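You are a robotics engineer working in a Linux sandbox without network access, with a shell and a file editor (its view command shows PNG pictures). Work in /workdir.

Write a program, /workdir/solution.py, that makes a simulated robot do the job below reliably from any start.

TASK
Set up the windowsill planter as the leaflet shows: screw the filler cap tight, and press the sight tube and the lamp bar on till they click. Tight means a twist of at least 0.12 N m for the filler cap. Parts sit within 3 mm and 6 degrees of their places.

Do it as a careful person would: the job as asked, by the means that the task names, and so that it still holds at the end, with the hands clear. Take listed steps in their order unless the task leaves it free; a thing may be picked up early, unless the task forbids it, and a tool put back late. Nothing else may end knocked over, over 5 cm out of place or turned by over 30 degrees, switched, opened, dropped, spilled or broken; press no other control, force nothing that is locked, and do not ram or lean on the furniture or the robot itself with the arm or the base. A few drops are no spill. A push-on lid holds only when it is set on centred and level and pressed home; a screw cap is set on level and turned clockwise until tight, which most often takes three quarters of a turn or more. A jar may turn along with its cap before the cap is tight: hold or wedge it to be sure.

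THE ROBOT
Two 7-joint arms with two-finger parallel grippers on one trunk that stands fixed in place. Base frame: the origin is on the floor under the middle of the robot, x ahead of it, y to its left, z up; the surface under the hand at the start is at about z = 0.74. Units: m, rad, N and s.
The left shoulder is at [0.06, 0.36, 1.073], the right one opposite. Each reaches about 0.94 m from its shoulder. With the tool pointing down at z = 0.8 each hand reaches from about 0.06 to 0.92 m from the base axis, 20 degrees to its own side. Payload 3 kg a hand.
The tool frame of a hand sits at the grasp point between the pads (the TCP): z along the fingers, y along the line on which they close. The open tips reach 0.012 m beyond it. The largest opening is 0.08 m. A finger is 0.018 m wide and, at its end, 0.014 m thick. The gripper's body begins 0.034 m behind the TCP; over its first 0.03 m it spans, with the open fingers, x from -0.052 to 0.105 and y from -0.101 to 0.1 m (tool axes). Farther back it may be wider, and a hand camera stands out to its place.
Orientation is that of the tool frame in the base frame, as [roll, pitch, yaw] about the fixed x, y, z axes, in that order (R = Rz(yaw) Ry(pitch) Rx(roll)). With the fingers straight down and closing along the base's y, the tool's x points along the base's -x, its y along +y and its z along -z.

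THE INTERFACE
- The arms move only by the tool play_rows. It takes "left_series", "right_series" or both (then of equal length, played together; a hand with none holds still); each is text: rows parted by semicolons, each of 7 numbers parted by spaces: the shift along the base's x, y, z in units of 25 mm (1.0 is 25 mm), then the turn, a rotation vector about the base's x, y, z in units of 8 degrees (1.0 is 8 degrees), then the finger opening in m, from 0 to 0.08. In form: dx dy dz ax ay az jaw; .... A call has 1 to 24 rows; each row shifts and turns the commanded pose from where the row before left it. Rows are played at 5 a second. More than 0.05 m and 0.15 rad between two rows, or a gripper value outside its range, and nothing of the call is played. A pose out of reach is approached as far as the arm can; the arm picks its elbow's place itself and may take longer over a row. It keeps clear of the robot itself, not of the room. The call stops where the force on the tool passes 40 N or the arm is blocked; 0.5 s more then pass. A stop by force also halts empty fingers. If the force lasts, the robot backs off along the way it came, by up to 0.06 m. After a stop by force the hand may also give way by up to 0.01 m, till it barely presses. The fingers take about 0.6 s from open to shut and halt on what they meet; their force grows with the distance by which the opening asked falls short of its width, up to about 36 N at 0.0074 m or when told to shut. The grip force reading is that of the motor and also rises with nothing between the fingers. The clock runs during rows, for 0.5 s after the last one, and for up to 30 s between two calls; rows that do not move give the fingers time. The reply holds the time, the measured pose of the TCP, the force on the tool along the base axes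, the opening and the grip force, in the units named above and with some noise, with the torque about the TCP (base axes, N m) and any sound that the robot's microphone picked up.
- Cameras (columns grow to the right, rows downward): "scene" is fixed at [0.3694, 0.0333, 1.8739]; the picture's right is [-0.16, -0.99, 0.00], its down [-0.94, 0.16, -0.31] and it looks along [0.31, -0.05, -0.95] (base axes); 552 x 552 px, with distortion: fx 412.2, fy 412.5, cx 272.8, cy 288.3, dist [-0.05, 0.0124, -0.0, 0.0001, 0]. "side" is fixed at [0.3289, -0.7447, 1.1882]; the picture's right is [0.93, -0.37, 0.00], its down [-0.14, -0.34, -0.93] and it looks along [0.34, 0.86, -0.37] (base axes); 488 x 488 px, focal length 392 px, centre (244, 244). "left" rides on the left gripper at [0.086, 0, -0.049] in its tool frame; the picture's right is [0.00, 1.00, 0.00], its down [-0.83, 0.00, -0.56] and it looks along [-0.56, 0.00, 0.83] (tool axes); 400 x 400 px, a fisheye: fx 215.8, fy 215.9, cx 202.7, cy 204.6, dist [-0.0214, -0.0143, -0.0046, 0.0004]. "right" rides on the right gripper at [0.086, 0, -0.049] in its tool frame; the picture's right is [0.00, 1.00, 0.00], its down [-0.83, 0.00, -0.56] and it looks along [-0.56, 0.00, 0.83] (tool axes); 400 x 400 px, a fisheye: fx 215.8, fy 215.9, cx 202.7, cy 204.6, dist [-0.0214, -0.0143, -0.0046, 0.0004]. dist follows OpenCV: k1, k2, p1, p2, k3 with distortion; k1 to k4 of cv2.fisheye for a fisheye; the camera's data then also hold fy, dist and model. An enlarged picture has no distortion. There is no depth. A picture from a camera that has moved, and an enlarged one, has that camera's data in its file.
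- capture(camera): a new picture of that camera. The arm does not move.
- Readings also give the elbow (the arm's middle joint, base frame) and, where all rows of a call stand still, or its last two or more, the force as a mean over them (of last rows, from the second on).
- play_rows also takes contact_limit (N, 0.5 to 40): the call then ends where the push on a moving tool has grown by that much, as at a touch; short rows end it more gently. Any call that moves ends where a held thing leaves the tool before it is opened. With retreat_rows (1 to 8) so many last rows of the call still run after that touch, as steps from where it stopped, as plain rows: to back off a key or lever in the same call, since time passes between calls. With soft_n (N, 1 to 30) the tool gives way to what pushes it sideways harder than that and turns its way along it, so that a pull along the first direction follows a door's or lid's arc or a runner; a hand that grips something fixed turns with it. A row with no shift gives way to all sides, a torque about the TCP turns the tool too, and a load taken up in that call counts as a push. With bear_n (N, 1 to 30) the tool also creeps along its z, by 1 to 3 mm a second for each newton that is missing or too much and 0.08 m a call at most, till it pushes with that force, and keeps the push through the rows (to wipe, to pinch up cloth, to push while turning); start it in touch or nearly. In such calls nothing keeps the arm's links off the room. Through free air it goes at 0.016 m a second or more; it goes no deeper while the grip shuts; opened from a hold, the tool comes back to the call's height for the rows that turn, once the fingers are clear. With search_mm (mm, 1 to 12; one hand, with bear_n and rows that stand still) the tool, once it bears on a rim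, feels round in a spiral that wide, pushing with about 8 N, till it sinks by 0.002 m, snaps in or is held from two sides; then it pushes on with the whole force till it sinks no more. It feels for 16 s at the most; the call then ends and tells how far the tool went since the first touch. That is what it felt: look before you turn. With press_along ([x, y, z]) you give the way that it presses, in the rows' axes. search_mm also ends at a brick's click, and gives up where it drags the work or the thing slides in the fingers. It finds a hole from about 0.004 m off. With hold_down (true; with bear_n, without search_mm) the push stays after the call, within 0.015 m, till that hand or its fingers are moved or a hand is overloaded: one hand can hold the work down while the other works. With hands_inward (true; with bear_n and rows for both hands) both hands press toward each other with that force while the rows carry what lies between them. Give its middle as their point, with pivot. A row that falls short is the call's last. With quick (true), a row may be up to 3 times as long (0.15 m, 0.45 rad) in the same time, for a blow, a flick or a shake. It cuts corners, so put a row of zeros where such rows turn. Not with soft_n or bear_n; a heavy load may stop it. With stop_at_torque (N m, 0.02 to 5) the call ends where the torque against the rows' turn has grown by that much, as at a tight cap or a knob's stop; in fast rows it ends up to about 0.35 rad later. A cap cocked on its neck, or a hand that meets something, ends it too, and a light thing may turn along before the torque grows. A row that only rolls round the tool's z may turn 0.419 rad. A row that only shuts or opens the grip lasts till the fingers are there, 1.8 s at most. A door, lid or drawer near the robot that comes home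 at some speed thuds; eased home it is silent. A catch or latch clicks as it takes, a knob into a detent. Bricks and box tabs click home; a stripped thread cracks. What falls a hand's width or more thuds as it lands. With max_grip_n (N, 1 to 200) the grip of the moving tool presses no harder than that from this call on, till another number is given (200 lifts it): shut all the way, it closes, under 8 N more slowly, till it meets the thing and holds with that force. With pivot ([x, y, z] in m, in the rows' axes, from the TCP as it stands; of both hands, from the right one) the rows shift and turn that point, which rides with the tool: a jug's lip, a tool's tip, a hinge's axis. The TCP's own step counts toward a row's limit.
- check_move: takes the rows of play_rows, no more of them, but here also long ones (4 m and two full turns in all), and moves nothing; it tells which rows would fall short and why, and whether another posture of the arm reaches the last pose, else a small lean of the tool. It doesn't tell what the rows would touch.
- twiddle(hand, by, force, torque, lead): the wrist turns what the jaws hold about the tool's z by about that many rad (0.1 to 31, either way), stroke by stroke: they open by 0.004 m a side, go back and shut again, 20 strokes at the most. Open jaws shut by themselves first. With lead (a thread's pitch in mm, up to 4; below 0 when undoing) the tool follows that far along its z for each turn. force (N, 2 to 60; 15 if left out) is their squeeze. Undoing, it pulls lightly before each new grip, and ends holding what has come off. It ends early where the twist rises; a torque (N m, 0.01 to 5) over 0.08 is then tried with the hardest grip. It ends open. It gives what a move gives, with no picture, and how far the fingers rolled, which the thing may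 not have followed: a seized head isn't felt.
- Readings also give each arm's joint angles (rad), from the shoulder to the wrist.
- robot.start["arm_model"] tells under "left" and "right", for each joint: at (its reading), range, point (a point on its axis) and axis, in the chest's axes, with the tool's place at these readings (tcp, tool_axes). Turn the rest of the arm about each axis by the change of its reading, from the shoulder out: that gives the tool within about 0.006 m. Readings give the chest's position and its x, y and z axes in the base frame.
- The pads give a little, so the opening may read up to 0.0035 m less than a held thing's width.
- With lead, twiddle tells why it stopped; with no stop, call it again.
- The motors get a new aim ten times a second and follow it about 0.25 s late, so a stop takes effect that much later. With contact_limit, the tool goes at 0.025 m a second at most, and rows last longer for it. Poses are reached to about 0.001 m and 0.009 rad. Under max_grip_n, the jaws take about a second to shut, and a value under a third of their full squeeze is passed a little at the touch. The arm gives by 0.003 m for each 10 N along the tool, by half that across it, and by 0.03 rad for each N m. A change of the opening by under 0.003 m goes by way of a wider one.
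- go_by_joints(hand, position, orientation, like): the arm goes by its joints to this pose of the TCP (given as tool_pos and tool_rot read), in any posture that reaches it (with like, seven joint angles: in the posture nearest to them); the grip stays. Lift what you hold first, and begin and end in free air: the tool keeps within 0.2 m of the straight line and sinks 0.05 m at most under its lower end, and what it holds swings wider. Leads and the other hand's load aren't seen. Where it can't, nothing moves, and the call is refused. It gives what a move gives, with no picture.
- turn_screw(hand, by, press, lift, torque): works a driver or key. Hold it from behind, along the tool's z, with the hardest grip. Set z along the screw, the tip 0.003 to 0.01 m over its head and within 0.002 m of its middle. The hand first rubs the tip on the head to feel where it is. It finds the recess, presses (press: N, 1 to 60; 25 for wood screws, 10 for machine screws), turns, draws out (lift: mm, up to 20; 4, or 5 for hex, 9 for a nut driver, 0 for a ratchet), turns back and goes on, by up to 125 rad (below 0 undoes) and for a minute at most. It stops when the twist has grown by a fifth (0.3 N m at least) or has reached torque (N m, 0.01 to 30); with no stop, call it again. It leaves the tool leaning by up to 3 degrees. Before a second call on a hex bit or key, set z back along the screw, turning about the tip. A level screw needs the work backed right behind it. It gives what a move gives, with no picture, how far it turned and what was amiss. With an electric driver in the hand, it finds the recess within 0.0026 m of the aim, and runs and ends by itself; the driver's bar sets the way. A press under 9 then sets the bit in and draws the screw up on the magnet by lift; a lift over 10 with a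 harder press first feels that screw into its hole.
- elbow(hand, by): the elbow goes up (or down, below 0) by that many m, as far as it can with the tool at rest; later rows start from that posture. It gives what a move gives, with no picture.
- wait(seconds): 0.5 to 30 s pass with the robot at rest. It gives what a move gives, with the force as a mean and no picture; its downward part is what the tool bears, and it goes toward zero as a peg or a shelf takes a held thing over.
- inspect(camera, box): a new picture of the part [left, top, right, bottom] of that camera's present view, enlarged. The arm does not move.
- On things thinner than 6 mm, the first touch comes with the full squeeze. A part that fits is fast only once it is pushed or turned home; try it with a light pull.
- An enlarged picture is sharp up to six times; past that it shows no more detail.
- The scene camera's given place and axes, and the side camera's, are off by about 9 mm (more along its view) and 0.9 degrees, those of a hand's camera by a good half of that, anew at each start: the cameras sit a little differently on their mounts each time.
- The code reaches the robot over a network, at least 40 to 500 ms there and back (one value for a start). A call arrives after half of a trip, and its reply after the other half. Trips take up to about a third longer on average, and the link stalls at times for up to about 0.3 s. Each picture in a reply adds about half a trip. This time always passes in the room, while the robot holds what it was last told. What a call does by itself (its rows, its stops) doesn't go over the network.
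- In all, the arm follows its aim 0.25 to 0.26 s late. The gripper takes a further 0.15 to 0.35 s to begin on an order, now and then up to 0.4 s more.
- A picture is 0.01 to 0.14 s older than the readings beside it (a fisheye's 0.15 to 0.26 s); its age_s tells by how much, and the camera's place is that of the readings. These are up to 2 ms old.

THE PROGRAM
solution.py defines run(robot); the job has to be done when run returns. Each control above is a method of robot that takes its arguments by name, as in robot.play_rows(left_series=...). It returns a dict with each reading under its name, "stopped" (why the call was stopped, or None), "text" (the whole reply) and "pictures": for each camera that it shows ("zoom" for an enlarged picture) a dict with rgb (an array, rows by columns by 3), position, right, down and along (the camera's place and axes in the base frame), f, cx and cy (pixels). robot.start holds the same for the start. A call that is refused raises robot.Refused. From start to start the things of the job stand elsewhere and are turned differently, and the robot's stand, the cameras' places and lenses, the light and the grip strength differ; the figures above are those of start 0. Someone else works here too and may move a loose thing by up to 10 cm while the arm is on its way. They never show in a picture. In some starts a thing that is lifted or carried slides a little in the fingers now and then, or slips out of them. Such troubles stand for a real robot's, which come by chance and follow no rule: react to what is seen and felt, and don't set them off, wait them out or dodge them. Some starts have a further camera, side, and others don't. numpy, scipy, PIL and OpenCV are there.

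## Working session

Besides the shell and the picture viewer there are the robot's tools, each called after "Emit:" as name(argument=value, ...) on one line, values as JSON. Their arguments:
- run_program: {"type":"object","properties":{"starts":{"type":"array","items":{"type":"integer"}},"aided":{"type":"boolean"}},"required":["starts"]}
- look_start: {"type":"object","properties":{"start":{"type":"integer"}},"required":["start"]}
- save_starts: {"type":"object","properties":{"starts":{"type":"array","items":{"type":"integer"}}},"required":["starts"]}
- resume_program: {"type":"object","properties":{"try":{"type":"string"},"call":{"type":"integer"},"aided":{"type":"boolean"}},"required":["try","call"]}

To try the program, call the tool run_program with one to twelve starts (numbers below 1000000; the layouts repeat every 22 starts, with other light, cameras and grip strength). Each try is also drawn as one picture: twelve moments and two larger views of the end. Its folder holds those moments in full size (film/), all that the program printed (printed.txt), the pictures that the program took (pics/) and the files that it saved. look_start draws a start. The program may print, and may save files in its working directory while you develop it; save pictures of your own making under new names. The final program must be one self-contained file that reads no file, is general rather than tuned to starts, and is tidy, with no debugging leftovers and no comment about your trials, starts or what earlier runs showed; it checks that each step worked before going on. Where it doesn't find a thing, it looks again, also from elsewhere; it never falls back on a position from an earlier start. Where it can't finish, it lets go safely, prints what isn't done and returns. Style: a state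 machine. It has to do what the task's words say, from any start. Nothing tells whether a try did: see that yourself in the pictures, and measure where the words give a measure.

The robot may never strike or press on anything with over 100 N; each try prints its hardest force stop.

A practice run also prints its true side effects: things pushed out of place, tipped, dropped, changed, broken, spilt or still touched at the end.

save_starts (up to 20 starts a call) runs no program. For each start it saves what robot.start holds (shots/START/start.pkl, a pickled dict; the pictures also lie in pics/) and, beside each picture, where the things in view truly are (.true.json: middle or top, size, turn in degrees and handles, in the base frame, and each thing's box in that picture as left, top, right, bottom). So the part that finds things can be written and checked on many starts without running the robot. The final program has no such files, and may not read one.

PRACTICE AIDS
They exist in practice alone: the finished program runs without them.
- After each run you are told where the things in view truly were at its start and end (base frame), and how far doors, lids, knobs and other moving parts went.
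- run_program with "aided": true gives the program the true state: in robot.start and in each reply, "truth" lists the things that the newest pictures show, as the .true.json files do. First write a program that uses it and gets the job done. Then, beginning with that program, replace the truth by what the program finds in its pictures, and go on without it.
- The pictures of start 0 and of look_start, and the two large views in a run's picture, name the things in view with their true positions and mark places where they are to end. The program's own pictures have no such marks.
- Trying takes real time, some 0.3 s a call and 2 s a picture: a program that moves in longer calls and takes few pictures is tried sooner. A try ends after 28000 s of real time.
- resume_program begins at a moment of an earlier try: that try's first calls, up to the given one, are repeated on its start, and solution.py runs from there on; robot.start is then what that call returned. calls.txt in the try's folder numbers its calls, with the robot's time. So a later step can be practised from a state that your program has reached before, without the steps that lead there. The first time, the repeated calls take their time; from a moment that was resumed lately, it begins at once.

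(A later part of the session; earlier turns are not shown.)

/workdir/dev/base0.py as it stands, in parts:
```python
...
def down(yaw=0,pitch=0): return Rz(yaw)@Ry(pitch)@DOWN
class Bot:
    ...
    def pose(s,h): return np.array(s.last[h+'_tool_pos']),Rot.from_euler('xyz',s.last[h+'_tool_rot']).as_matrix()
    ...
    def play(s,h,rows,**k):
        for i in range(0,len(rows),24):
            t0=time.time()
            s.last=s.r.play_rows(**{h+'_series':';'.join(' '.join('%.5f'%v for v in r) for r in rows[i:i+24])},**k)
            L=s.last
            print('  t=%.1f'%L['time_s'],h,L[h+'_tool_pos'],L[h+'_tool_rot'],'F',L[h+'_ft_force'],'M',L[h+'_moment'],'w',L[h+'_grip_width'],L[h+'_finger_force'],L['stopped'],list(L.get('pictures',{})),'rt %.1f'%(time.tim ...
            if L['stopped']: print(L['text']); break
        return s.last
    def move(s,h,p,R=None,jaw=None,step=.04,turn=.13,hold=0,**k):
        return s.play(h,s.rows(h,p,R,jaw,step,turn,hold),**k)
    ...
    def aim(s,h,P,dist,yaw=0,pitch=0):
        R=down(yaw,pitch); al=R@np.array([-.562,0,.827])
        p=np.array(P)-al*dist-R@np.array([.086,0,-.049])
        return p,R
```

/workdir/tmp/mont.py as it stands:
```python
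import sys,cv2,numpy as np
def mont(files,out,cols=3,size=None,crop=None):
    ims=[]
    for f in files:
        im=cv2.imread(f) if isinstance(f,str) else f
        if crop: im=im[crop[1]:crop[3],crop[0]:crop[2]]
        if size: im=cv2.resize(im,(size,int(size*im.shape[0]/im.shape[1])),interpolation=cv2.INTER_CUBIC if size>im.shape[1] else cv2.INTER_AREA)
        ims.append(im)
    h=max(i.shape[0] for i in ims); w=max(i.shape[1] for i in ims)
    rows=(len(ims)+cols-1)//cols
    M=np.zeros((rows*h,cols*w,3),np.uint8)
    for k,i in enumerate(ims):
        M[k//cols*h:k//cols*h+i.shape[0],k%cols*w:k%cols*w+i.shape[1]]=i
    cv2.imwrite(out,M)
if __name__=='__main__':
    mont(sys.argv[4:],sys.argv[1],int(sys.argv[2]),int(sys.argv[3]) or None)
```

View /workdir/tmp/m1.png

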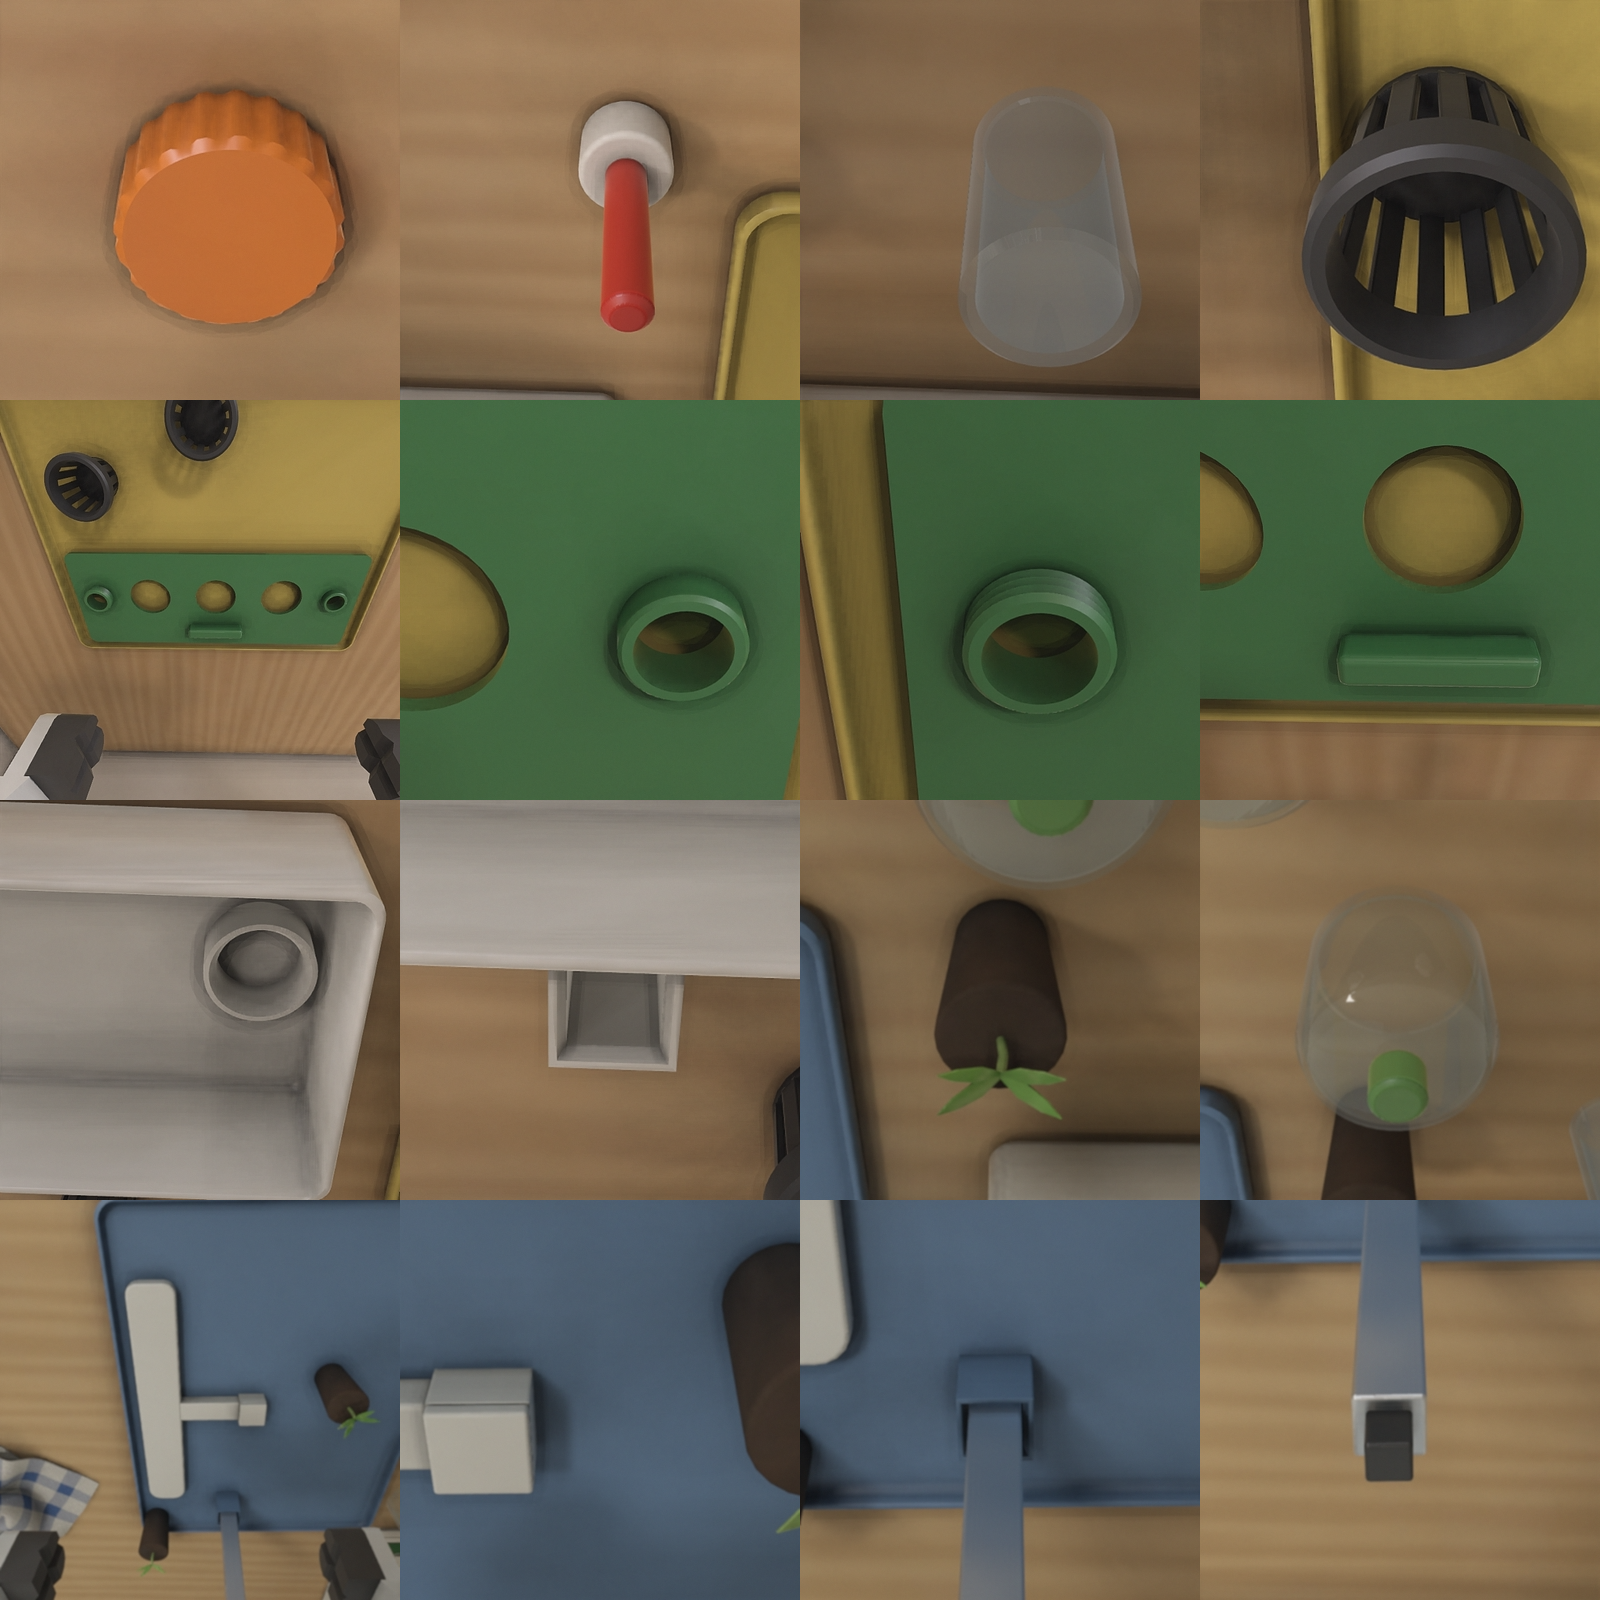

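```bash
cd /workdir; cat dev/base0.py > solution.py; cat >> solution.py <<'E'
def run(robot):
    b=Bot(robot)
    h='left'
    p,R=b.pose(h)
    Z=[0]*6+[.08]
    print('A: fast move, then holds')
    b.move(h,[.5,.2,.9]); 
    for i in range(3): b.play(h,[Z])
    print('wait',robot.wait(seconds=1)['left_tool_pos'])
    print('B: +40mm x, holds')
    b.play(h,[[1.6,0,0,0,0,0,.08]]); b.play(h,[Z]); b.play(h,[Z]*5)
    print('C: -40mm x slow')
    b.play(h,[[-.2,0,0,0,0,0,.08]]*8); b.play(h,[Z]*5)
    print('D: 1 mm steps')
    for i in range(4): b.play(h,[[.04,0,0,0,0,0,.08]])
    for i in range(4): b.play(h,[[0,.04,0,0,0,0,.08]])
    for i in range(4): b.play(h,[[-.02,-.02,0,0,0,0,.08]])
    print('E: down 100 with holds')
    b.play(h,[[0,0,-1,0,0,0,.08]]*2+[Z]*5)
    b.play(h,[[0,0,1,0,0,0,.08]]*2+[Z]*5)
    b.play(h,[[0,0,-.2,0,0,0,.08]]*10,contact_limit=3)
    b.play(h,[[0,0,.2,0,0,0,.08]]*10)
    b.play(h,[[0,0,0,0,0,1,.08]]*5+[Z]*3)
    b.play(h,[[0,0,0,0,0,-1,.08]]*5+[Z]*3)
    b.play(h,[[0,0,0,0,0,-2.9,.08]]*2+[Z]*3)
    b.play(h,[[0,0,0,0,0,2.9,.08]]*2+[Z]*3)
    print(robot.check_move(left_series='10 0 0 0 0 0 .08;10 0 0 0 0 0 .08')['text'])
    b.move(h,[.55,.3,1.0],down())
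    P=[.70,.14,.77]
    for yaw,pitch,dist in [(0,0,.33),(-1.2,0,.33),(-2.6,0,.3),(1.3,0,.33),(.5,-.35,.3),(-.5,.4,.3),(0,0,.45)]:
        if yaw==-1.2: b.move('right',[.45,-.45,1.05])
        p,R=b.aim(h,P,dist,yaw,pitch)
        if yaw==1.3: b.move(h,[.6,.14,1.0],down(-.6))
        b.move(h,p,R,hold=3)
        o=robot.capture(camera=h); print(o['text'],{k:v for k,v in o['pictures'][h].items() if k!='rgb'}, list(o))
E
```

```text
(no output)
```

Emit:
run_program(starts=[1,8], aided=true)

```text
start 1: the program ran to its end; ended at 72 s after 48 calls; force stops 0; side effects: none; picture: runs/006_start1/film.png
truly, at the start (base frame, m): planter tank middle [0.664, 0.136, 0.77], turned -92.0 degrees; level float middle [0.482, 0.288, 0.78], turned 41.0 degrees; planter deck middle [0.667, 0.513, 0.756], turned 0.0 degrees; net pot middle [0.679, 0.349, 0.765], turned -6.0 degrees; seedling middle [0.515, -0.008, 0.774], turned 87.0 degrees; seedling dome middle [0.362, -0.034, 0.772], turned -158.0 degrees; net pot middle [0.77, 0.391, 0.765], turned 67.0 degrees; seedling middle [0.634, -0.138, 0.778], turned 125.0 degrees; seedling dome middle [0.793, -0.014, 0.772], turned 35.0 degrees; net pot middle [0.787, 0.191, 0.761], turned 119.0 degrees; seedling middle [0.812, -0.297, 0.778], turned -77.0 degrees; seedling dome middle [0.452, 0.002, 0.772], turned 91.0 degrees; lamp post middle [0.787, -0.22, 0.845], turned -90.0 degrees; sight tube middle [0.522, 0.081, 0.765], turned 10.0 degrees; filler cap middle [0.46, 0.166, 0.748], turned -110.0 degrees; lamp bar middle [0.662, -0.246, 0.753], turned 0.0 degrees
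truly, at the end (base frame, m): planter tank middle [0.664, 0.136, 0.77], turned -92.0 degrees; level float middle [0.482, 0.288, 0.78], turned 41.0 degrees; planter deck middle [0.667, 0.513, 0.756], turned 0.0 degrees; net pot middle [0.679, 0.349, 0.765], turned -6.0 degrees; seedling middle [0.515, -0.008, 0.774], turned 87.0 degrees; seedling dome middle [0.362, -0.034, 0.772], turned -158.0 degrees; net pot middle [0.77, 0.391, 0.765], turned 67.0 degrees; seedling middle [0.634, -0.138, 0.778], turned 125.0 degrees; seedling dome middle [0.793, -0.014, 0.772], turned 35.0 degrees; net pot middle [0.787, 0.191, 0.761], turned 119.0 degrees; seedling middle [0.812, -0.297, 0.778], turned -77.0 degrees; seedling dome middle [0.452, 0.002, 0.772], turned 91.0 degrees; lamp post middle [0.787, -0.22, 0.845], turned -90.0 degrees; sight tube middle [0.522, 0.081, 0.765], turned 10.0 degrees; filler cap middle [0.46, 0.166, 0.748], turned -110.0 degrees; lamp bar middle [0.662, -0.246, 0.753], turned 0.0 degrees
.0182]), 'right': array([ 0.5198, -0.8543,  0.0013]), 'down': array([-0.7055, -0.4285,  0.5645]), 'along': array([-0.4817, -0.2944, -0.8254]), 'f': 215.8, 'cx': 202.7, 'cy': 204.6, 'fy': 215.9, 'dist': array([-0.0214, -0.0143, -0.0046,  0.0004]), 'model': 'fisheye', 'age_s': 0.208} ['stopped', 'text', 'taken', 'truth', 'pictures']
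  t=58.4 left [0.6008, 0.1408, 1.0004] [-3.142, -0.002, 2.546] F [-0.3, 0.3, 0.0] M [-0.03, 0.02, 0.03] w 0.0799 0.2 None [] rt 2.9
  t=62.6 left [0.6731, 0.0435, 0.9948] [3.14, 0.002, -1.847] F [-0.7, 0.7, 0.1] M [0.02, -0.02, -0.02] w 0.0799 0.0 None [] rt 4.3
taken {'position': array([ 0.6494, -0.0391,  1.0434]), 'right': array([-0.9626,  0.2708,  0.0018]), 'down': array([0.2247, 0.7948, 0.5638]), 'along': array([ 0.1512,  0.5432, -0.8259]), 'f': 215.8, 'cx': 202.7, 'cy': 204.6, 'fy': 215.9, 'dist': array([-0.0214, -0.0143, -0.0046,  0.0004]), 'model': 'fisheye', 'age_s': 0.194} ['stopped', 'text', 'taken', 'truth', 'pictures']
  t=65.5 left [0.5719, 0.071, 0.9286] [-3.136, 0.349, -2.639] F [0.6, 0.1, 0.0] M [0.01, 0.0, -0.01] w 0.0799 0.1 None [] rt 1.6
taken {'position': array([0.4862, 0.0243, 0.9448]), 'right': array([-0.481 ,  0.8767, -0.0046]), 'down': array([0.5102, 0.2841, 0.8118]), 'along': array([ 0.713 ,  0.3881, -0.5839]), 'f': 215.8, 'cx': 202.7, 'cy': 204.6, 'fy': 215.9, 'dist': array([-0.0214, -0.0143, -0.0046,  0.0004]), 'model': 'fisheye', 'age_s': 0.178} ['stopped', 'text', 'taken', 'truth', 'pictures']
  t=69.0 left [0.7014, 0.1395, 0.9853] [-3.141, -0.399, 2.639] F [0.6, -0.1, -0.2] M [0.02, 0.0, 0.0] w 0.0799 0.1 None [] rt 3.2
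taken {'position': array([0.6485, 0.1687, 1.0636]), 'right': array([4.798e-01, 8.773e-01, 5.000e-04]), 'down': array([ 0.8604, -0.4706,  0.1959]), 'along': array([ 0.1721, -0.0936, -0.9806]), 'f': 215.8, 'cx': 202.7, 'cy': 204.6, 'fy': 215.9, 'dist': array([-0.0214, -0.0143, -0.0046,  0.0004]), 'model': 'fisheye', 'age_s': 0.198} ['stopped', 'text', 'taken', 'truth', 'pictures']
  t=71.5 left [0.5316, 0.1408, 1.0911] [3.136, -0.002, -3.14] F [0.1, -0.2, 0.7] M [-0.01, 0.03, 0.05] w 0.0799 0.0 None [] rt 3.1
taken {'position': array([0.4453, 0.1402, 1.14  ]), 'right': array([-0.0033,  1.    ,  0.0061]), 'down': array([ 8.281e-01, -8.000e-04,  5.606e-01]), 'along': array([ 0.5606,  0.0069, -0.8281]), 'f': 215.8, 'cx': 202.7, 'cy': 204.6, 'fy': 215.9, 'dist': array([-0.0214, -0.0143, -0.0046,  0.0004]), 'model': 'fisheye', 'age_s': 0.2} ['stopped', 'text', 'taken', 'truth', 'pictures']

start 8: the program ran to its end; ended at 69 s after 48 calls; force stops 0; side effects: none; picture: runs/006_start8/film.png
truly, at the start (base frame, m): planter tank middle [0.657, 0.135, 0.77], turned -90.0 degrees; level float middle [0.673, 0.437, 0.784], turned 13.0 degrees; planter deck middle [0.656, 0.533, 0.756], turned 1.0 degrees; net pot middle [0.787, 0.271, 0.761], turned -172.0 degrees; seedling middle [0.419, -0.01, 0.774], turned -33.0 degrees; seedling dome middle [0.796, 0.047, 0.772], turned 87.0 degrees; net pot middle [0.489, 0.15, 0.761], turned 116.0 degrees; seedling middle [0.534, 0.017, 0.774], turned -164.0 degrees; seedling dome middle [0.392, -0.152, 0.772], turned -157.0 degrees; net pot middle [0.59, 0.384, 0.765], turned 13.0 degrees; seedling middle [0.849, -0.196, 0.774], turned 48.0 degrees; seedling dome middle [0.795, -0.099, 0.776], turned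 167.0 degrees; lamp post middle [0.787, -0.22, 0.845], turned -90.0 degrees; sight tube middle [0.804, 0.117, 0.765], turned -67.0 degrees; filler cap middle [0.474, 0.295, 0.748], turned -15.0 degrees; lamp bar middle [0.662, -0.246, 0.753], turned 0.0 degrees
truly, at the end (base frame, m): planter tank middle [0.657, 0.135, 0.77], turned -90.0 degrees; level float middle [0.673, 0.437, 0.784], turned 13.0 degrees; planter deck middle [0.656, 0.533, 0.756], turned 1.0 degrees; net pot middle [0.787, 0.271, 0.761], turned -172.0 degrees; seedling middle [0.419, -0.01, 0.774], turned -33.0 degrees; seedling dome middle [0.796, 0.047, 0.772], turned 87.0 degrees; net pot middle [0.489, 0.15, 0.761], turned 116.0 degrees; seedling middle [0.534, 0.017, 0.774], turned -164.0 degrees; seedling dome middle [0.392, -0.152, 0.772], turned -157.0 degrees; net pot middle [0.59, 0.384, 0.765], turned 13.0 degrees; seedling middle [0.849, -0.196, 0.774], turned 48.0 degrees; seedling dome middle [0.795, -0.099, 0.776], turned 167.0 degrees; lamp post middle [0.787, -0.22, 0.845], turned -90.0 degrees; sight tube middle [0.804, 0.117, 0.765], turned -67.0 degrees; filler cap middle [0.474, 0.295, 0.748], turned -15.0 degrees; lamp bar middle [0.662, -0.246, 0.753], turned 0.0 degrees
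8464, 0.2263, 1.017 ]), 'right': array([ 0.5122, -0.8589, -0.0037]), 'down': array([-0.7084, -0.425 ,  0.5634]), 'along': array([-0.4855, -0.286 , -0.8261]), 'f': 215.8, 'cx': 202.7, 'cy': 204.6, 'fy': 215.9, 'dist': array([-0.0214, -0.0143, -0.0046,  0.0004]), 'model': 'fisheye', 'age_s': 0.186} ['stopped', 'text', 'taken', 'truth', 'pictures']
  t=56.1 left [0.5991, 0.139, 1.0015] [3.14, 0.004, 2.545] F [0.0, 0.6, -0.6] M [-0.02, 0.02, 0.01] w 0.0798 0.0 None [] rt 3.5
  t=60.3 left [0.6737, 0.0447, 0.9935] [3.136, -0.009, -1.847] F [0.7, 0.0, 0.3] M [0.0, 0.01, 0.0] w 0.0798 0.0 None [] rt 3.2
taken {'position': array([ 0.6508, -0.0376,  1.043 ]), 'right': array([-0.9623,  0.2719,  0.0046]), 'down': array([0.2282, 0.7985, 0.557 ]), 'along': array([ 0.1477,  0.537 , -0.8305]), 'f': 215.8, 'cx': 202.7, 'cy': 204.6, 'fy': 215.9, 'dist': array([-0.0214, -0.0143, -0.0046,  0.0004]), 'model': 'fisheye', 'age_s': 0.168} ['stopped', 'text', 'taken', 'truth', 'pictures']
  t=63.0 left [0.5721, 0.0694, 0.9286] [-3.138, 0.354, -2.641] F [0.2, -0.1, 0.0] M [-0.02, 0.0, -0.01] w 0.0798 0.0 None [] rt 1.5
taken {'position': array([0.4865, 0.0226, 0.9444]), 'right': array([-0.4787,  0.878 , -0.0021]), 'down': array([0.5085, 0.2792, 0.8145]), 'along': array([ 0.7157,  0.3889, -0.58  ]), 'f': 215.8, 'cx': 202.7, 'cy': 204.6, 'fy': 215.9, 'dist': array([-0.0214, -0.0143, -0.0046,  0.0004]), 'model': 'fisheye', 'age_s': 0.169} ['stopped', 'text', 'taken', 'truth', 'pictures']
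  t=66.4 left [0.7011, 0.1393, 0.9858] [-3.141, -0.4, 2.642] F [-0.1, 0.8, -0.7] M [0.0, 0.03, 0.02] w 0.0798 0.1 None [] rt 2.7
taken {'position': array([0.6483, 0.168 , 1.0641]), 'right': array([0.4788, 0.878 , 0.0017]), 'down': array([ 0.861 , -0.4699,  0.1946]), 'along': array([ 0.1716, -0.0917, -0.9809]), 'f': 215.8, 'cx': 202.7, 'cy': 204.6, 'fy': 215.9, 'dist': array([-0.0214, -0.0143, -0.0046,  0.0004]), 'model': 'fisheye', 'age_s': 0.171} ['stopped', 'text', 'taken', 'truth', 'pictures']
  t=68.8 left [0.5333, 0.1399, 1.0929] [-3.142, -0.002, -3.14] F [0.3, -0.6, 0.1] M [-0.05, -0.01, -0.02] w 0.0798 0.1 None [] rt 1.7
taken {'position': array([0.4477, 0.1397, 1.1416]), 'right': array([-3.0e-04,  1.0e+00,  2.5e-03]), 'down': array([ 0.8275, -0.0011,  0.5614]), 'along': array([ 0.5614,  0.0023, -0.8275]), 'f': 215.8, 'cx': 202.7, 'cy': 204.6, 'fy': 215.9, 'dist': array([-0.0214, -0.0143, -0.0046,  0.0004]), 'model': 'fisheye', 'age_s': 0.191} ['stopped', 'text', 'taken', 'truth', 'pictures']
```

```bash
cd /workdir; ls runs; cut -c1-170 runs/006_start1/printed.txt | head -60
```

```text
001_start0
004_start5
005_start1
006_start1
006_start8
A: fast move, then holds
  t=1.6 left [0.502, 0.1981, 0.8986] [3.142, -0.002, 3.14] F [-0.5, -0.9, 0.5] M [0.0, 0.02, -0.01] w 0.0799 0.2 None [] rt 1.5
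  t=2.5 left [0.5019, 0.1983, 0.8994] [3.142, 0.0, 3.141] F [0.8, 0.6, -0.2] M [0.03, 0.0, -0.01] w 0.0799 0.1 None [] rt 0.9
  t=3.3 left [0.5019, 0.1982, 0.8995] [3.142, 0.0, 3.141] F [0.3, -0.3, -0.8] M [0.0, 0.0, -0.01] w 0.0799 0.0 None [] rt 1.0
  t=4.2 left [0.5019, 0.1983, 0.8994] [3.142, 0.0, 3.141] F [-0.4, 1.3, 0.1] M [0.01, -0.01, 0.0] w 0.0799 0.0 None [] rt 0.9
wait [0.5019, 0.1983, 0.8994]
B: +40mm x, holds
  t=6.7 left [0.5419, 0.2005, 0.9003] [3.142, -0.002, 3.141] F [-0.8, -0.6, 0.6] M [0.01, 0.0, 0.01] w 0.0799 0.1 None [] rt 1.7
  t=7.5 left [0.5415, 0.2004, 0.8999] [3.142, 0.0, 3.141] F [-0.4, -0.3, 0.0] M [0.01, 0.0, 0.03] w 0.0799 0.1 None [] rt 1.0
  t=9.2 left [0.5415, 0.2004, 0.8999] [3.142, 0.0, 3.141] F [0.6, -0.4, -0.8] M [-0.01, 0.0, 0.0] w 0.0799 0.0 None [] rt 1.3
C: -40mm x slow
  t=11.5 left [0.4998, 0.1996, 0.8992] [3.142, 0.0, 3.141] F [0.5, 0.2, 0.4] M [0.04, -0.02, -0.01] w 0.0799 0.0 None [] rt 2.1
  t=13.1 left [0.5, 0.1998, 0.8993] [3.142, 0.0, 3.141] F [-0.2, 0.2, 0.6] M [0.02, 0.0, 0.0] w 0.0799 0.0 None [] rt 1.7
D: 1 mm steps
  t=14.2 left [0.5009, 0.1996, 0.8994] [3.142, 0.0, 3.141] F [-0.2, -0.1, 0.1] M [0.01, -0.02, -0.02] w 0.0799 0.0 None [] rt 1.2
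  t=15.1 left [0.5019, 0.1992, 0.9002] [3.142, 0.0, 3.141] F [0.4, -0.5, 0.2] M [0.01, -0.01, -0.01] w 0.0799 0.1 None [] rt 1.0
  t=15.9 left [0.504, 0.2, 0.9002] [3.142, 0.0, 3.141] F [1.0, 0.3, -0.2] M [0.0, 0.02, 0.0] w 0.0799 0.0 None [] rt 1.0
  t=16.8 left [0.5039, 0.1999, 0.9001] [3.142, 0.0, 3.141] F [0.7, 0.2, 0.1] M [0.01, 0.0, 0.01] w 0.0799 0.1 None [] rt 0.9
  t=17.6 left [0.5039, 0.1999, 0.9001] [3.142, 0.0, 3.141] F [-0.8, 0.0, 0.4] M [0.01, 0.01, -0.01] w 0.0799 0.0 None [] rt 1.4
  t=18.5 left [0.5041, 0.2011, 0.9003] [3.142, 0.0, 3.141] F [0.6, -0.1, -0.7] M [0.04, 0.02, 0.0] w 0.0799 0.1 None [] rt 0.7
  t=19.3 left [0.5044, 0.2022, 0.9] [3.142, 0.0, 3.141] F [-0.1, 0.7, 0.4] M [0.01, 0.03, 0.0] w 0.0799 0.1 None [] rt 0.6
  t=20.2 left [0.5036, 0.2033, 0.9003] [3.142, 0.0, 3.141] F [0.1, -0.5, 0.0] M [-0.01, 0.02, 0.01] w 0.0799 0.1 None [] rt 0.6
  t=21.0 left [0.5036, 0.2032, 0.8991] [3.142, 0.0, 3.141] F [-0.3, 0.2, -0.2] M [0.01, 0.01, 0.02] w 0.0799 0.0 None [] rt 0.7
  t=21.9 left [0.5026, 0.2032, 0.9] [3.142, 0.0, 3.141] F [-0.1, 0.1, 0.4] M [-0.01, -0.01, -0.05] w 0.0799 0.0 None [] rt 0.6
  t=22.8 left [0.503, 0.2031, 0.8996] [3.142, 0.0, 3.141] F [0.3, -1.1, 0.1] M [-0.02, -0.02, -0.01] w 0.0799 0.1 None [] rt 1.2
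  t=23.6 left [0.5016, 0.2021, 0.8996] [3.142, 0.0, 3.141] F [-0.4, -0.7, -0.1] M [0.02, 0.0, 0.03] w 0.0799 0.0 None [] rt 0.6
E: down 100 with holds
  t=25.7 left [0.5015, 0.2022, 0.8504] [3.142, 0.0, 3.141] F [-0.5, 0.3, -0.4] M [-0.01, 0.02, -0.02] w 0.0799 0.0 None [] rt 2.0
  t=27.8 left [0.5047, 0.2029, 0.9011] [3.142, 0.0, 3.141] F [-0.1, 0.1, 0.0] M [-0.01, -0.03, 0.0] w 0.0799 0.1 None [] rt 1.8
  t=30.4 left [0.5017, 0.201, 0.8507] [3.142, 0.0, 3.141] F [0.3, -0.2, 0.0] M [0.02, 0.0, 0.0] w 0.0799 0.0 None [] rt 2.7
  t=33.1 left [0.5028, 0.2015, 0.8994] [3.142, 0.0, 3.141] F [-0.4, -0.9, 0.0] M [0.01, 0.03, -0.01] w 0.0799 0.0 None [] rt 1.8
  t=35.3 left [0.5019, 0.2015, 0.9008] [3.142, 0.0, -2.443] F [0.3, 0.8, -0.1] M [0.0, 0.0, 0.01] w 0.0799 0.1 None [] rt 3.1
  t=37.6 left [0.5009, 0.2017, 0.8994] [3.141, 0.0, 3.14] F [0.0, 0.1, 0.2] M [-0.01, -0.01, -0.01] w 0.0799 0.1 None [] rt 1.6
  t=39.3 left [0.5012, 0.2016, 0.8994] [-3.14, -0.001, 2.33] F [-1.1, -0.4, 0.5] M [-0.04, -0.01, 0.01] w 0.0799 0.1 None [] rt 1.5
  t=41.0 left [0.5022, 0.2012, 0.8999] [-3.142, 0.0, -3.14] F [0.0, 0.5, 0.0] M [0.0, -0.01, 0.02] w 0.0799 0.1 None [] rt 2.3
left hand would fall short: row 2 (row 2: the arm is stretched; short by 0.152 m and 0.0 rad; no clear posture reaches the last pose from here)
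  t=42.6 left [0.5505, 0.3008, 0.9978] [-3.14, -0.002, -3.14] F [0.8, 0.4, 0.3] M [-0.01, 0.01, 0.05] w 0.0799 0.0 None [] rt 1.0
  t=44.9 left [0.6005, 0.1403, 0.9967] [3.14, 0.005, 3.138] F [-0.5, 0.1, -0.2] M [-0.03, 0.0, -0.02] w 0.0799 0.1 None [] rt 1.4
taken {'position': array([0.514 , 0.1406, 1.0451]), 'right': array([0.0028, 1.    , 0.0026]), 'down': array([ 0.8242, -0.0037,  0.5662]), 'along': array([ 5.663e-01,  5.0
  t=47.3 right [0.4525, -0.4469, 1.0527] [3.138, 0.002, 3.141] F [-0.1, -0.2, -0.1] M [-0.03, 0.03, 0.01] w 0.0799 0.1 None [] rt 1.8
  t=50.6 left [0.6633, 0.2324, 0.9931] [-3.14, -0.005, 1.939] F [0.8, -0.4, 0.3] M [0.04, 0.0, -0.05] w 0.0799 0.1 None [] rt 3.3
taken {'position': array([0.6324, 0.3125, 1.0423]), 'right': array([ 9.323e-01,  3.616e-01, -6.000e-04]), 'down': array([ 0.3006, -0.7741,  0.5573]), 'along': array([ 0.2
  t=54.2 left [0.7691, 0.1819, 0.9696] [3.14, 0.004, 0.544] F [-0.8, 0.3, -0.9] M [0.0, -0.01, 0.0] w 0.0799 0.1 None [] rt 2.7
taken {'position': array([0.8424, 0.2266, 1.0182]), 'right': array([ 0.5198, -0.8543,  0.0013]), 'down': array([-0.7055, -0.4285,  0.5645]), 'along': array([-0.4817, -0.2
  t=58.4 left [0.6008, 0.1408, 1.0004] [-3.142, -0.002, 2.546] F [-0.3, 0.3, 0.0] M [-0.03, 0.02, 0.03] w 0.0799 0.2 None [] rt 2.9
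  t=62.6 left [0.6731, 0.0435, 0.9948] [3.14, 0.002, -1.847] F [-0.7, 0.7, 0.1] M [0.02, -0.02, -0.02] w 0.0799 0.0 None [] rt 4.3
taken {'position': array([ 0.6494, -0.0391,  1.0434]), 'right': array([-0.9626,  0.2708,  0.0018]), 'down': array([0.2247, 0.7948, 0.5638]), 'along': array([ 0.1512,  0.5
  t=65.5 left [0.5719, 0.071, 0.9286] [-3.136, 0.349, -2.639] F [0.6, 0.1, 0.0] M [0.01, 0.0, -0.01] w 0.0799 0.1 None [] rt 1.6
taken {'position': array([0.4862, 0.0243, 0.9448]), 'right': array([-0.481 ,  0.8767, -0.0046]), 'down': array([0.5102, 0.2841, 0.8118]), 'along': array([ 0.713 ,  0.3881
  t=69.0 left [0.7014, 0.1395, 0.9853] [-3.141, -0.399, 2.639] F [0.6, -0.1, -0.2] M [0.02, 0.0, 0.0] w 0.0799 0.1 None [] rt 3.2
taken {'position': array([0.6485, 0.1687, 1.0636]), 'right': array([4.798e-01, 8.773e-01, 5.000e-04]), 'down': array([ 0.8604, -0.4706,  0.1959]), 'along': array([ 0.1721
  t=71.5 left [0.5316, 0.1408, 1.0911] [3.136, -0.002, -3.14] F [0.1, -0.2, 0.7] M [-0.01, 0.03, 0.05] w 0.0799 0.0 None [] rt 3.1
taken {'position': array([0.4453, 0.1402, 1.14  ]), 'right': array([-0.0033,  1.    ,  0.0061]), 'down': array([ 8.281e-01, -8.000e-04,  5.606e-01]), 'along': array([ 0.5
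```

```bash
cd /workdir; ls runs/006_start1/pics; python tmp/mont.py tmp/m1.png 4 0 runs/006_start1/pics/0[1-9]*_left.png runs/006_start1/pics/000_right.png; cat runs/006_start1/pics/*_left.json | tail -c 400
```

```text
000_left.json
000_left.png
000_right.json
000_right.png
000_scene.json
000_scene.png
000_side.json
000_side.png
042_left.json
042_left.png
046_left.json
046_left.png
048_left.json
048_left.png
052_left.json
052_left.png
055_left.json
055_left.png
057_left.json
057_left.png
060_left.json
060_left.png
f": 215.8, "cx": 202.7, "cy": 204.6, "fy": 215.9, "dist": [-0.0214, -0.0143, -0.0046, 0.0004], "model": "fisheye", "age_s": 0.198}{"position": [0.4453, 0.1402, 1.14], "right": [-0.0033, 1.0, 0.0061], "down": [0.8281, -0.0008, 0.5606], "along": [0.5606, 0.0069, -0.8281], "f": 215.8, "cx": 202.7, "cy": 204.6, "fy": 215.9, "dist": [-0.0214, -0.0143, -0.0046, 0.0004], "model": "fisheye", "age_s": 0.2}
```

View /workdir/tmp/m1.png

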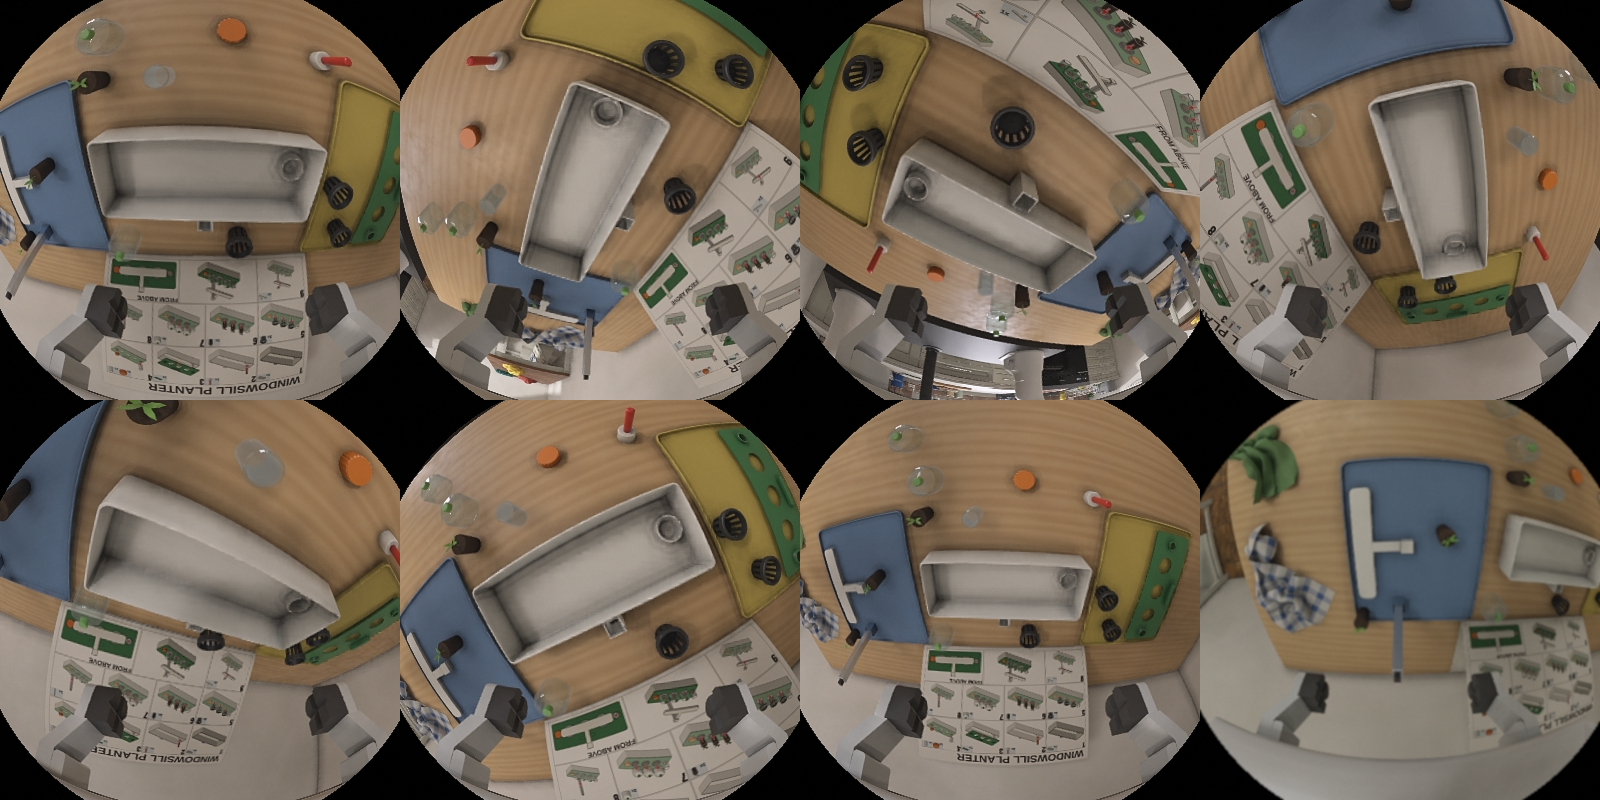

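```bash
cd /workdir; cat > dev/vis0.py <<'E'
import numpy as np, cv2, json, glob
from scipy.spatial.transform import Rotation as Rot
def rotm(v): return cv2.Rodrigues(np.asarray(v,float))[0]
def Rz(a): return rotm([0,0,a])
def load(f):
    d=json.load(open(f[:-4]+'.json')); d['rgb']=cv2.imread(f)[:,:,::-1].copy(); return d
class View:
    def __init__(s,pic,mount=np.zeros(6)):
        s.rgb=np.asarray(pic['rgb'],np.float32); s.pic=pic
        s.p0=np.array(pic['position'],float)
        A=np.array([pic['right'],pic['down'],pic['along']],float).T
        u,_,vt=np.linalg.svd(A); s.A0=u@vt
        s.f=np.array([pic['f'],pic.get('fy',pic['f'])]); s.c=np.array([pic['cx'],pic['cy']])
        s.model=pic.get('model'); s.dist=pic.get('dist'); s.set(mount)
        s.smooth=cv2.GaussianBlur(s.rgb,(0,0),.7)
    def set(s,m): s.p=s.p0+s.A0@m[:3]; s.A=s.A0@rotm(m[3:6])
    def project(s,P):
        v=(np.asarray(P,float)-s.p)@s.A
        if s.model=='fisheye':
            r=np.hypot(v[...,0],v[...,1])+1e-12; t=np.arctan2(r,v[...,2]); k=s.dist; q=t*t
            u=v[...,:2]*(t*(1+q*(k[0]+q*(k[1]+q*(k[2]+q*k[3]))))/r)[...,None]
        else:
            u=v[...,:2]/np.maximum(v[...,2:],1e-4)
            if s.model:
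                k=s.dist; q=(u*u).sum(-1,keepdims=True); u=u*(1+q*(k[0]+q*(k[1]+q*k[4])))
        return u*s.f+s.c
    def ray(s,uv):
        u=(np.asarray(uv,float)-s.c)/s.f
        assert not s.model
        return np.concatenate([u,np.ones(u.shape[:-1]+(1,))],-1)@s.A.T
    def on(s,uv,z):
        d=s.ray(uv); return s.p+d*((z-s.p[2])/d[...,2])[...,None]
    def sample(s,uv):
        uv=uv.astype(np.float32); return cv2.remap(s.smooth,uv[...,0],uv[...,1],cv2.INTER_LINEAR,borderMode=cv2.BORDER_REPLICATE)
def edges(v,P,T,reach):
    u=v.project(P); t=v.project(P+T*1e-4)-u; t/=np.linalg.norm(t,axis=1,keepdims=True)+1e-12
    n=np.stack([t[:,1],-t[:,0]],1)
    st=np.arange(-reach-1.5,reach+1.51,.5)
    G=u[:,None]+st[None,:,None]*n[:,None]
    prof=sum(v.sample(G+k*t[:,None]) for k in(-1.5,0,1.5))/3
    g=np.linalg.norm(prof[:,2:]-prof[:,:-2],axis=2); s=st[1:-1]
    pk=(g[:,1:-1]>=g[:,:-2])&(g[:,1:-1]>g[:,2:])
    sc=np.where(pk,np.minimum(g[:,1:-1],25)*np.exp(-.5*(s[1:-1]/(.7*reach))**2),0)
    i=sc.argmax(1)+1; a=np.arange(len(P)); l,m,r=g[a,i-1],g[a,i],g[a,i+1]
    off=s[i]+.25*(l-r)/np.minimum(l-2*m+r,-1e-6)
    h,w=v.rgb.shape[:2]
    ok=(sc.max(1)>0)&(m>2)&(u[:,0]>4)&(u[:,1]>4)&(u[:,0]<w-5)&(u[:,1]<h-5)
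    if v.model=='fisheye': ok&=np.linalg.norm(u-v.c,axis=1)<205
    return u+off[:,None]*n,n,ok*np.minimum(m/10,1)
def fit(views,model,x0,reaches,prior=None,verbose=False):
    "model(x,k)->(P,T,vis) ; sets the view's mount by itself"
    x=np.array(x0,float); x0=x.copy()
    prior=np.full(len(x),1.) if prior is None else np.array(prior,float)
    for reach in reaches:
        obs=[]
        for k,v in enumerate(views):
            P,T,vis=model(x,k); e,n,w=edges(v,P,T,reach); obs.append((e,n,w*vis))
        res=lambda x:np.concatenate([((v.project(model(x,k)[0])-obs[k][0])*obs[k][1]).sum(1) for k,v in enumerate(views)])
        W=np.concatenate([o[2] for o in obs]); r=res(x)
        J=np.stack([(res(x+np.eye(len(x))[i]*1e-5)-r)/1e-5 for i in range(len(x))],1)
        d=np.zeros(len(x))
        for it in range(6):
            rr=r+J@d; w=W/(1+(rr/max(.4,reach*.25))**2)**(1 if it<3 else 2)
            H=J.T@(J*w[:,None])+np.diag(1/prior**2)
            d=-np.linalg.solve(H,J.T@(w*r)+(x-x0)/prior**2)
        x=x+d; rr=(r+J@d)[W>0]
        if verbose: print(reach,len(rr),'med %.3f'%np.median(abs(rr)),np.round(x*1000,1))
    res(x)
    return x,np.median(abs(rr)),np.sqrt(np.diag(np.linalg.inv(H)))*.4
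def circle(r,z,c=(0,0),n=60):
    a=np.arange(n)*2*np.pi/n; N=np.stack([np.cos(a),np.sin(a),0*a],1)
    return N*r+[c[0],c[1],z],np.stack([-N[:,1],N[:,0],0*a],1),N
def rect(hx,hy,z,c=(0,0),trim=.008,n=(40,16)):
    P=[];T=[];N=[]
    for nx,ny in((0,-1),(1,0),(0,1),(-1,0)):
        L=(hx if ny else hy)-trim; s=np.linspace(-L,L,n[0] if ny else n[1])[:,None]
        t=np.array([-ny,nx,0.]); P.append([c[0]+nx*hx,c[1]+ny*hy,z]+s*t); T.append(t+0*s); N.append(np.array([nx,ny,0.])+0*s)
    return np.concatenate(P),np.concatenate(T),np.concatenate(N)
def draw(v,Ps,k=2,col=(0,255,255)):
    im=cv2.resize(v.rgb[:,:,::-1].astype(np.uint8),None,fx=k,fy=k,interpolation=cv2.INTER_CUBIC)
    for u in v.project(Ps):
        if abs(u).max()<2000: cv2.circle(im,tuple(np.round(((u+.5)*k-.5)*16).astype(int).tolist()),12,col,-1,cv2.LINE_AA,4)
    return im
E
cat > tmp/cal1.py <<'E'
import sys; sys.path[:0]=['dev','tmp']
from vis0 import *
from mont import mont
for run,c,yaw in(('006_start1',(.664,.136),-92),('006_start8',(.657,.135),-90)):
    V=[View(load(f)) for f in sorted(glob.glob(f'runs/{run}/pics/*_left.png'))[1:]]
    yaw=np.radians(yaw); c=np.array(c)-(Rz(yaw)@[0,.0125,0])[:2]
    def model(x,k):
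        v=V[k]; v.set(x[:6]); R=Rz(x[8]); o=np.array([x[6],x[7],.74]); cam=(v.p-o)@R
        P1,T1,N1=rect(x[9],x[10],x[11],trim=.012); P2,T2,N2=rect(x[12],x[13],0.,trim=.012)
        f1=((cam-P1)*N1).sum(1)<0; f2=((cam-P2)*N2).sum(1)>0.02
        vis=np.r_[f1,f2]; P=np.r_[P1,P2]; vis&=~((abs(P[:,0])<.04)&(P[:,1]>0))
        return P@R.T+o,np.r_[T1,T2]@R.T,vis
    x,m,sd=fit(V,model,[0]*6+[*c,yaw,.15,.058,.061,.15,.058],[10,8,6,4,3,2,2,2],[.01]*3+[.02]*3+[.02,.02,.1,1e-5,.002,.002,.002,.002],True)
    print(np.round(sd*1000,2), x[6:8]+(Rz(x[8])@[0,.0125,0])[:2],np.degrees(x[8]))
    mont([draw(v,model(x,k)[0][model(x,k)[2]]) for k,v in enumerate(V)][:4],f'tmp/m1.png',2)
E
python tmp/cal1.py
```

```text
10 700 med 0.624 [-5.000e-01  6.100e+00  4.100e+00  2.000e+01 -8.200e+00 -9.800e+00
  6.499e+02  1.367e+02 -1.588e+03  1.500e+02  5.450e+01  6.430e+01
  1.497e+02  6.260e+01]
8 668 med 0.604 [ 7.0000e-01  7.9000e+00  2.8000e+00  2.1800e+01 -1.3500e+01 -2.1200e+01
  6.4920e+02  1.3620e+02 -1.5779e+03  1.5000e+02  5.3200e+01  6.7600e+01
  1.5000e+02  6.1300e+01]
6 668 med 0.584 [    1.9     8.7     2.3    23.6   -16.3   -19.8   649.1   136.4 -1581.
   150.     52.9    68.1   150.     61.3]
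4 668 med 0.526 [    2.6     9.2     2.3    26.2   -18.7   -18.2   648.9   136.3 -1583.5
   150.     52.9    67.5   150.     61.6]
3 663 med 0.456 [    4.4     9.8     2.6    29.1   -23.7    -4.9   648.9   136.8 -1598.5
   150.     53.2    66.    150.     62. ]
2 652 med 0.323 [    3.8     9.9     2.7    30.2   -21.    -11.4   648.7   136.6 -1592.2
   150.     53.4    64.7   150.     62.1]
2 652 med 0.301 [    3.5    10.4     2.9    31.1   -20.1   -15.4   648.9   136.4 -1588.
   150.     53.4    64.3   150.     62. ]
2 651 med 0.306 [    3.5    10.5     2.9    31.4   -20.2   -16.2   648.9   136.4 -1587.3
   150.     53.4    64.2   150.     62. ]
[0.42 0.27 0.25 0.79 1.31 2.43 0.06 0.14 2.72 0.   0.06 0.25 0.8  0.12] [0.66138642 0.13621242] -90.94698651013015
10 700 med 0.212 [   -3.     -4.4    -2.7    -5.3   -11.2    -5.2   644.7   134.8 -1566.6
   150.     57.7    61.7   149.2    55.4]
8 700 med 0.143 [   -2.5    -3.7    -3.     -3.    -13.6    -6.6   644.6   134.9 -1564.7
   150.     58.     61.5   149.5    55.5]
6 700 med 0.144 [   -2.4    -3.6    -3.1    -2.5   -13.7    -6.2   644.6   134.9 -1565.1
   150.     58.     61.5   149.6    55.6]
4 700 med 0.141 [   -2.4    -3.6    -3.1    -2.3   -13.7    -6.1   644.6   134.9 -1565.2
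   150.     58.     61.5   149.6    55.6]
3 700 med 0.136 [   -2.4    -3.5    -3.1    -2.    -13.7    -6.    644.6   134.9 -1565.3
   150.     58.     61.5   149.7    55.6]
2 700 med 0.138 [-2.4000e+00 -3.4000e+00 -3.0000e+00 -1.5000e+00 -1.3600e+01 -5.8000e+00
  6.4460e+02  1.3500e+02 -1.5654e+03  1.5000e+02  5.8100e+01  6.1400e+01
  1.4970e+02  5.5700e+01]
2 700 med 0.139 [-2.4000e+00 -3.3000e+00 -3.0000e+00 -1.3000e+00 -1.3600e+01 -5.6000e+00
  6.4460e+02  1.3500e+02 -1.5656e+03  1.5000e+02  5.8100e+01  6.1400e+01
  1.4970e+02  5.5700e+01]
2 700 med 0.143 [-2.4000e+00 -3.3000e+00 -2.9000e+00 -1.3000e+00 -1.3600e+01 -5.7000e+00
  6.4460e+02  1.3500e+02 -1.5655e+03  1.5000e+02  5.8100e+01  6.1300e+01
  1.4970e+02  5.5700e+01]
[0.35 0.23 0.21 0.65 1.04 1.54 0.05 0.11 1.81 0.   0.05 0.19 0.15 0.11] [0.65707012 0.13505452] -89.69613712250465
```

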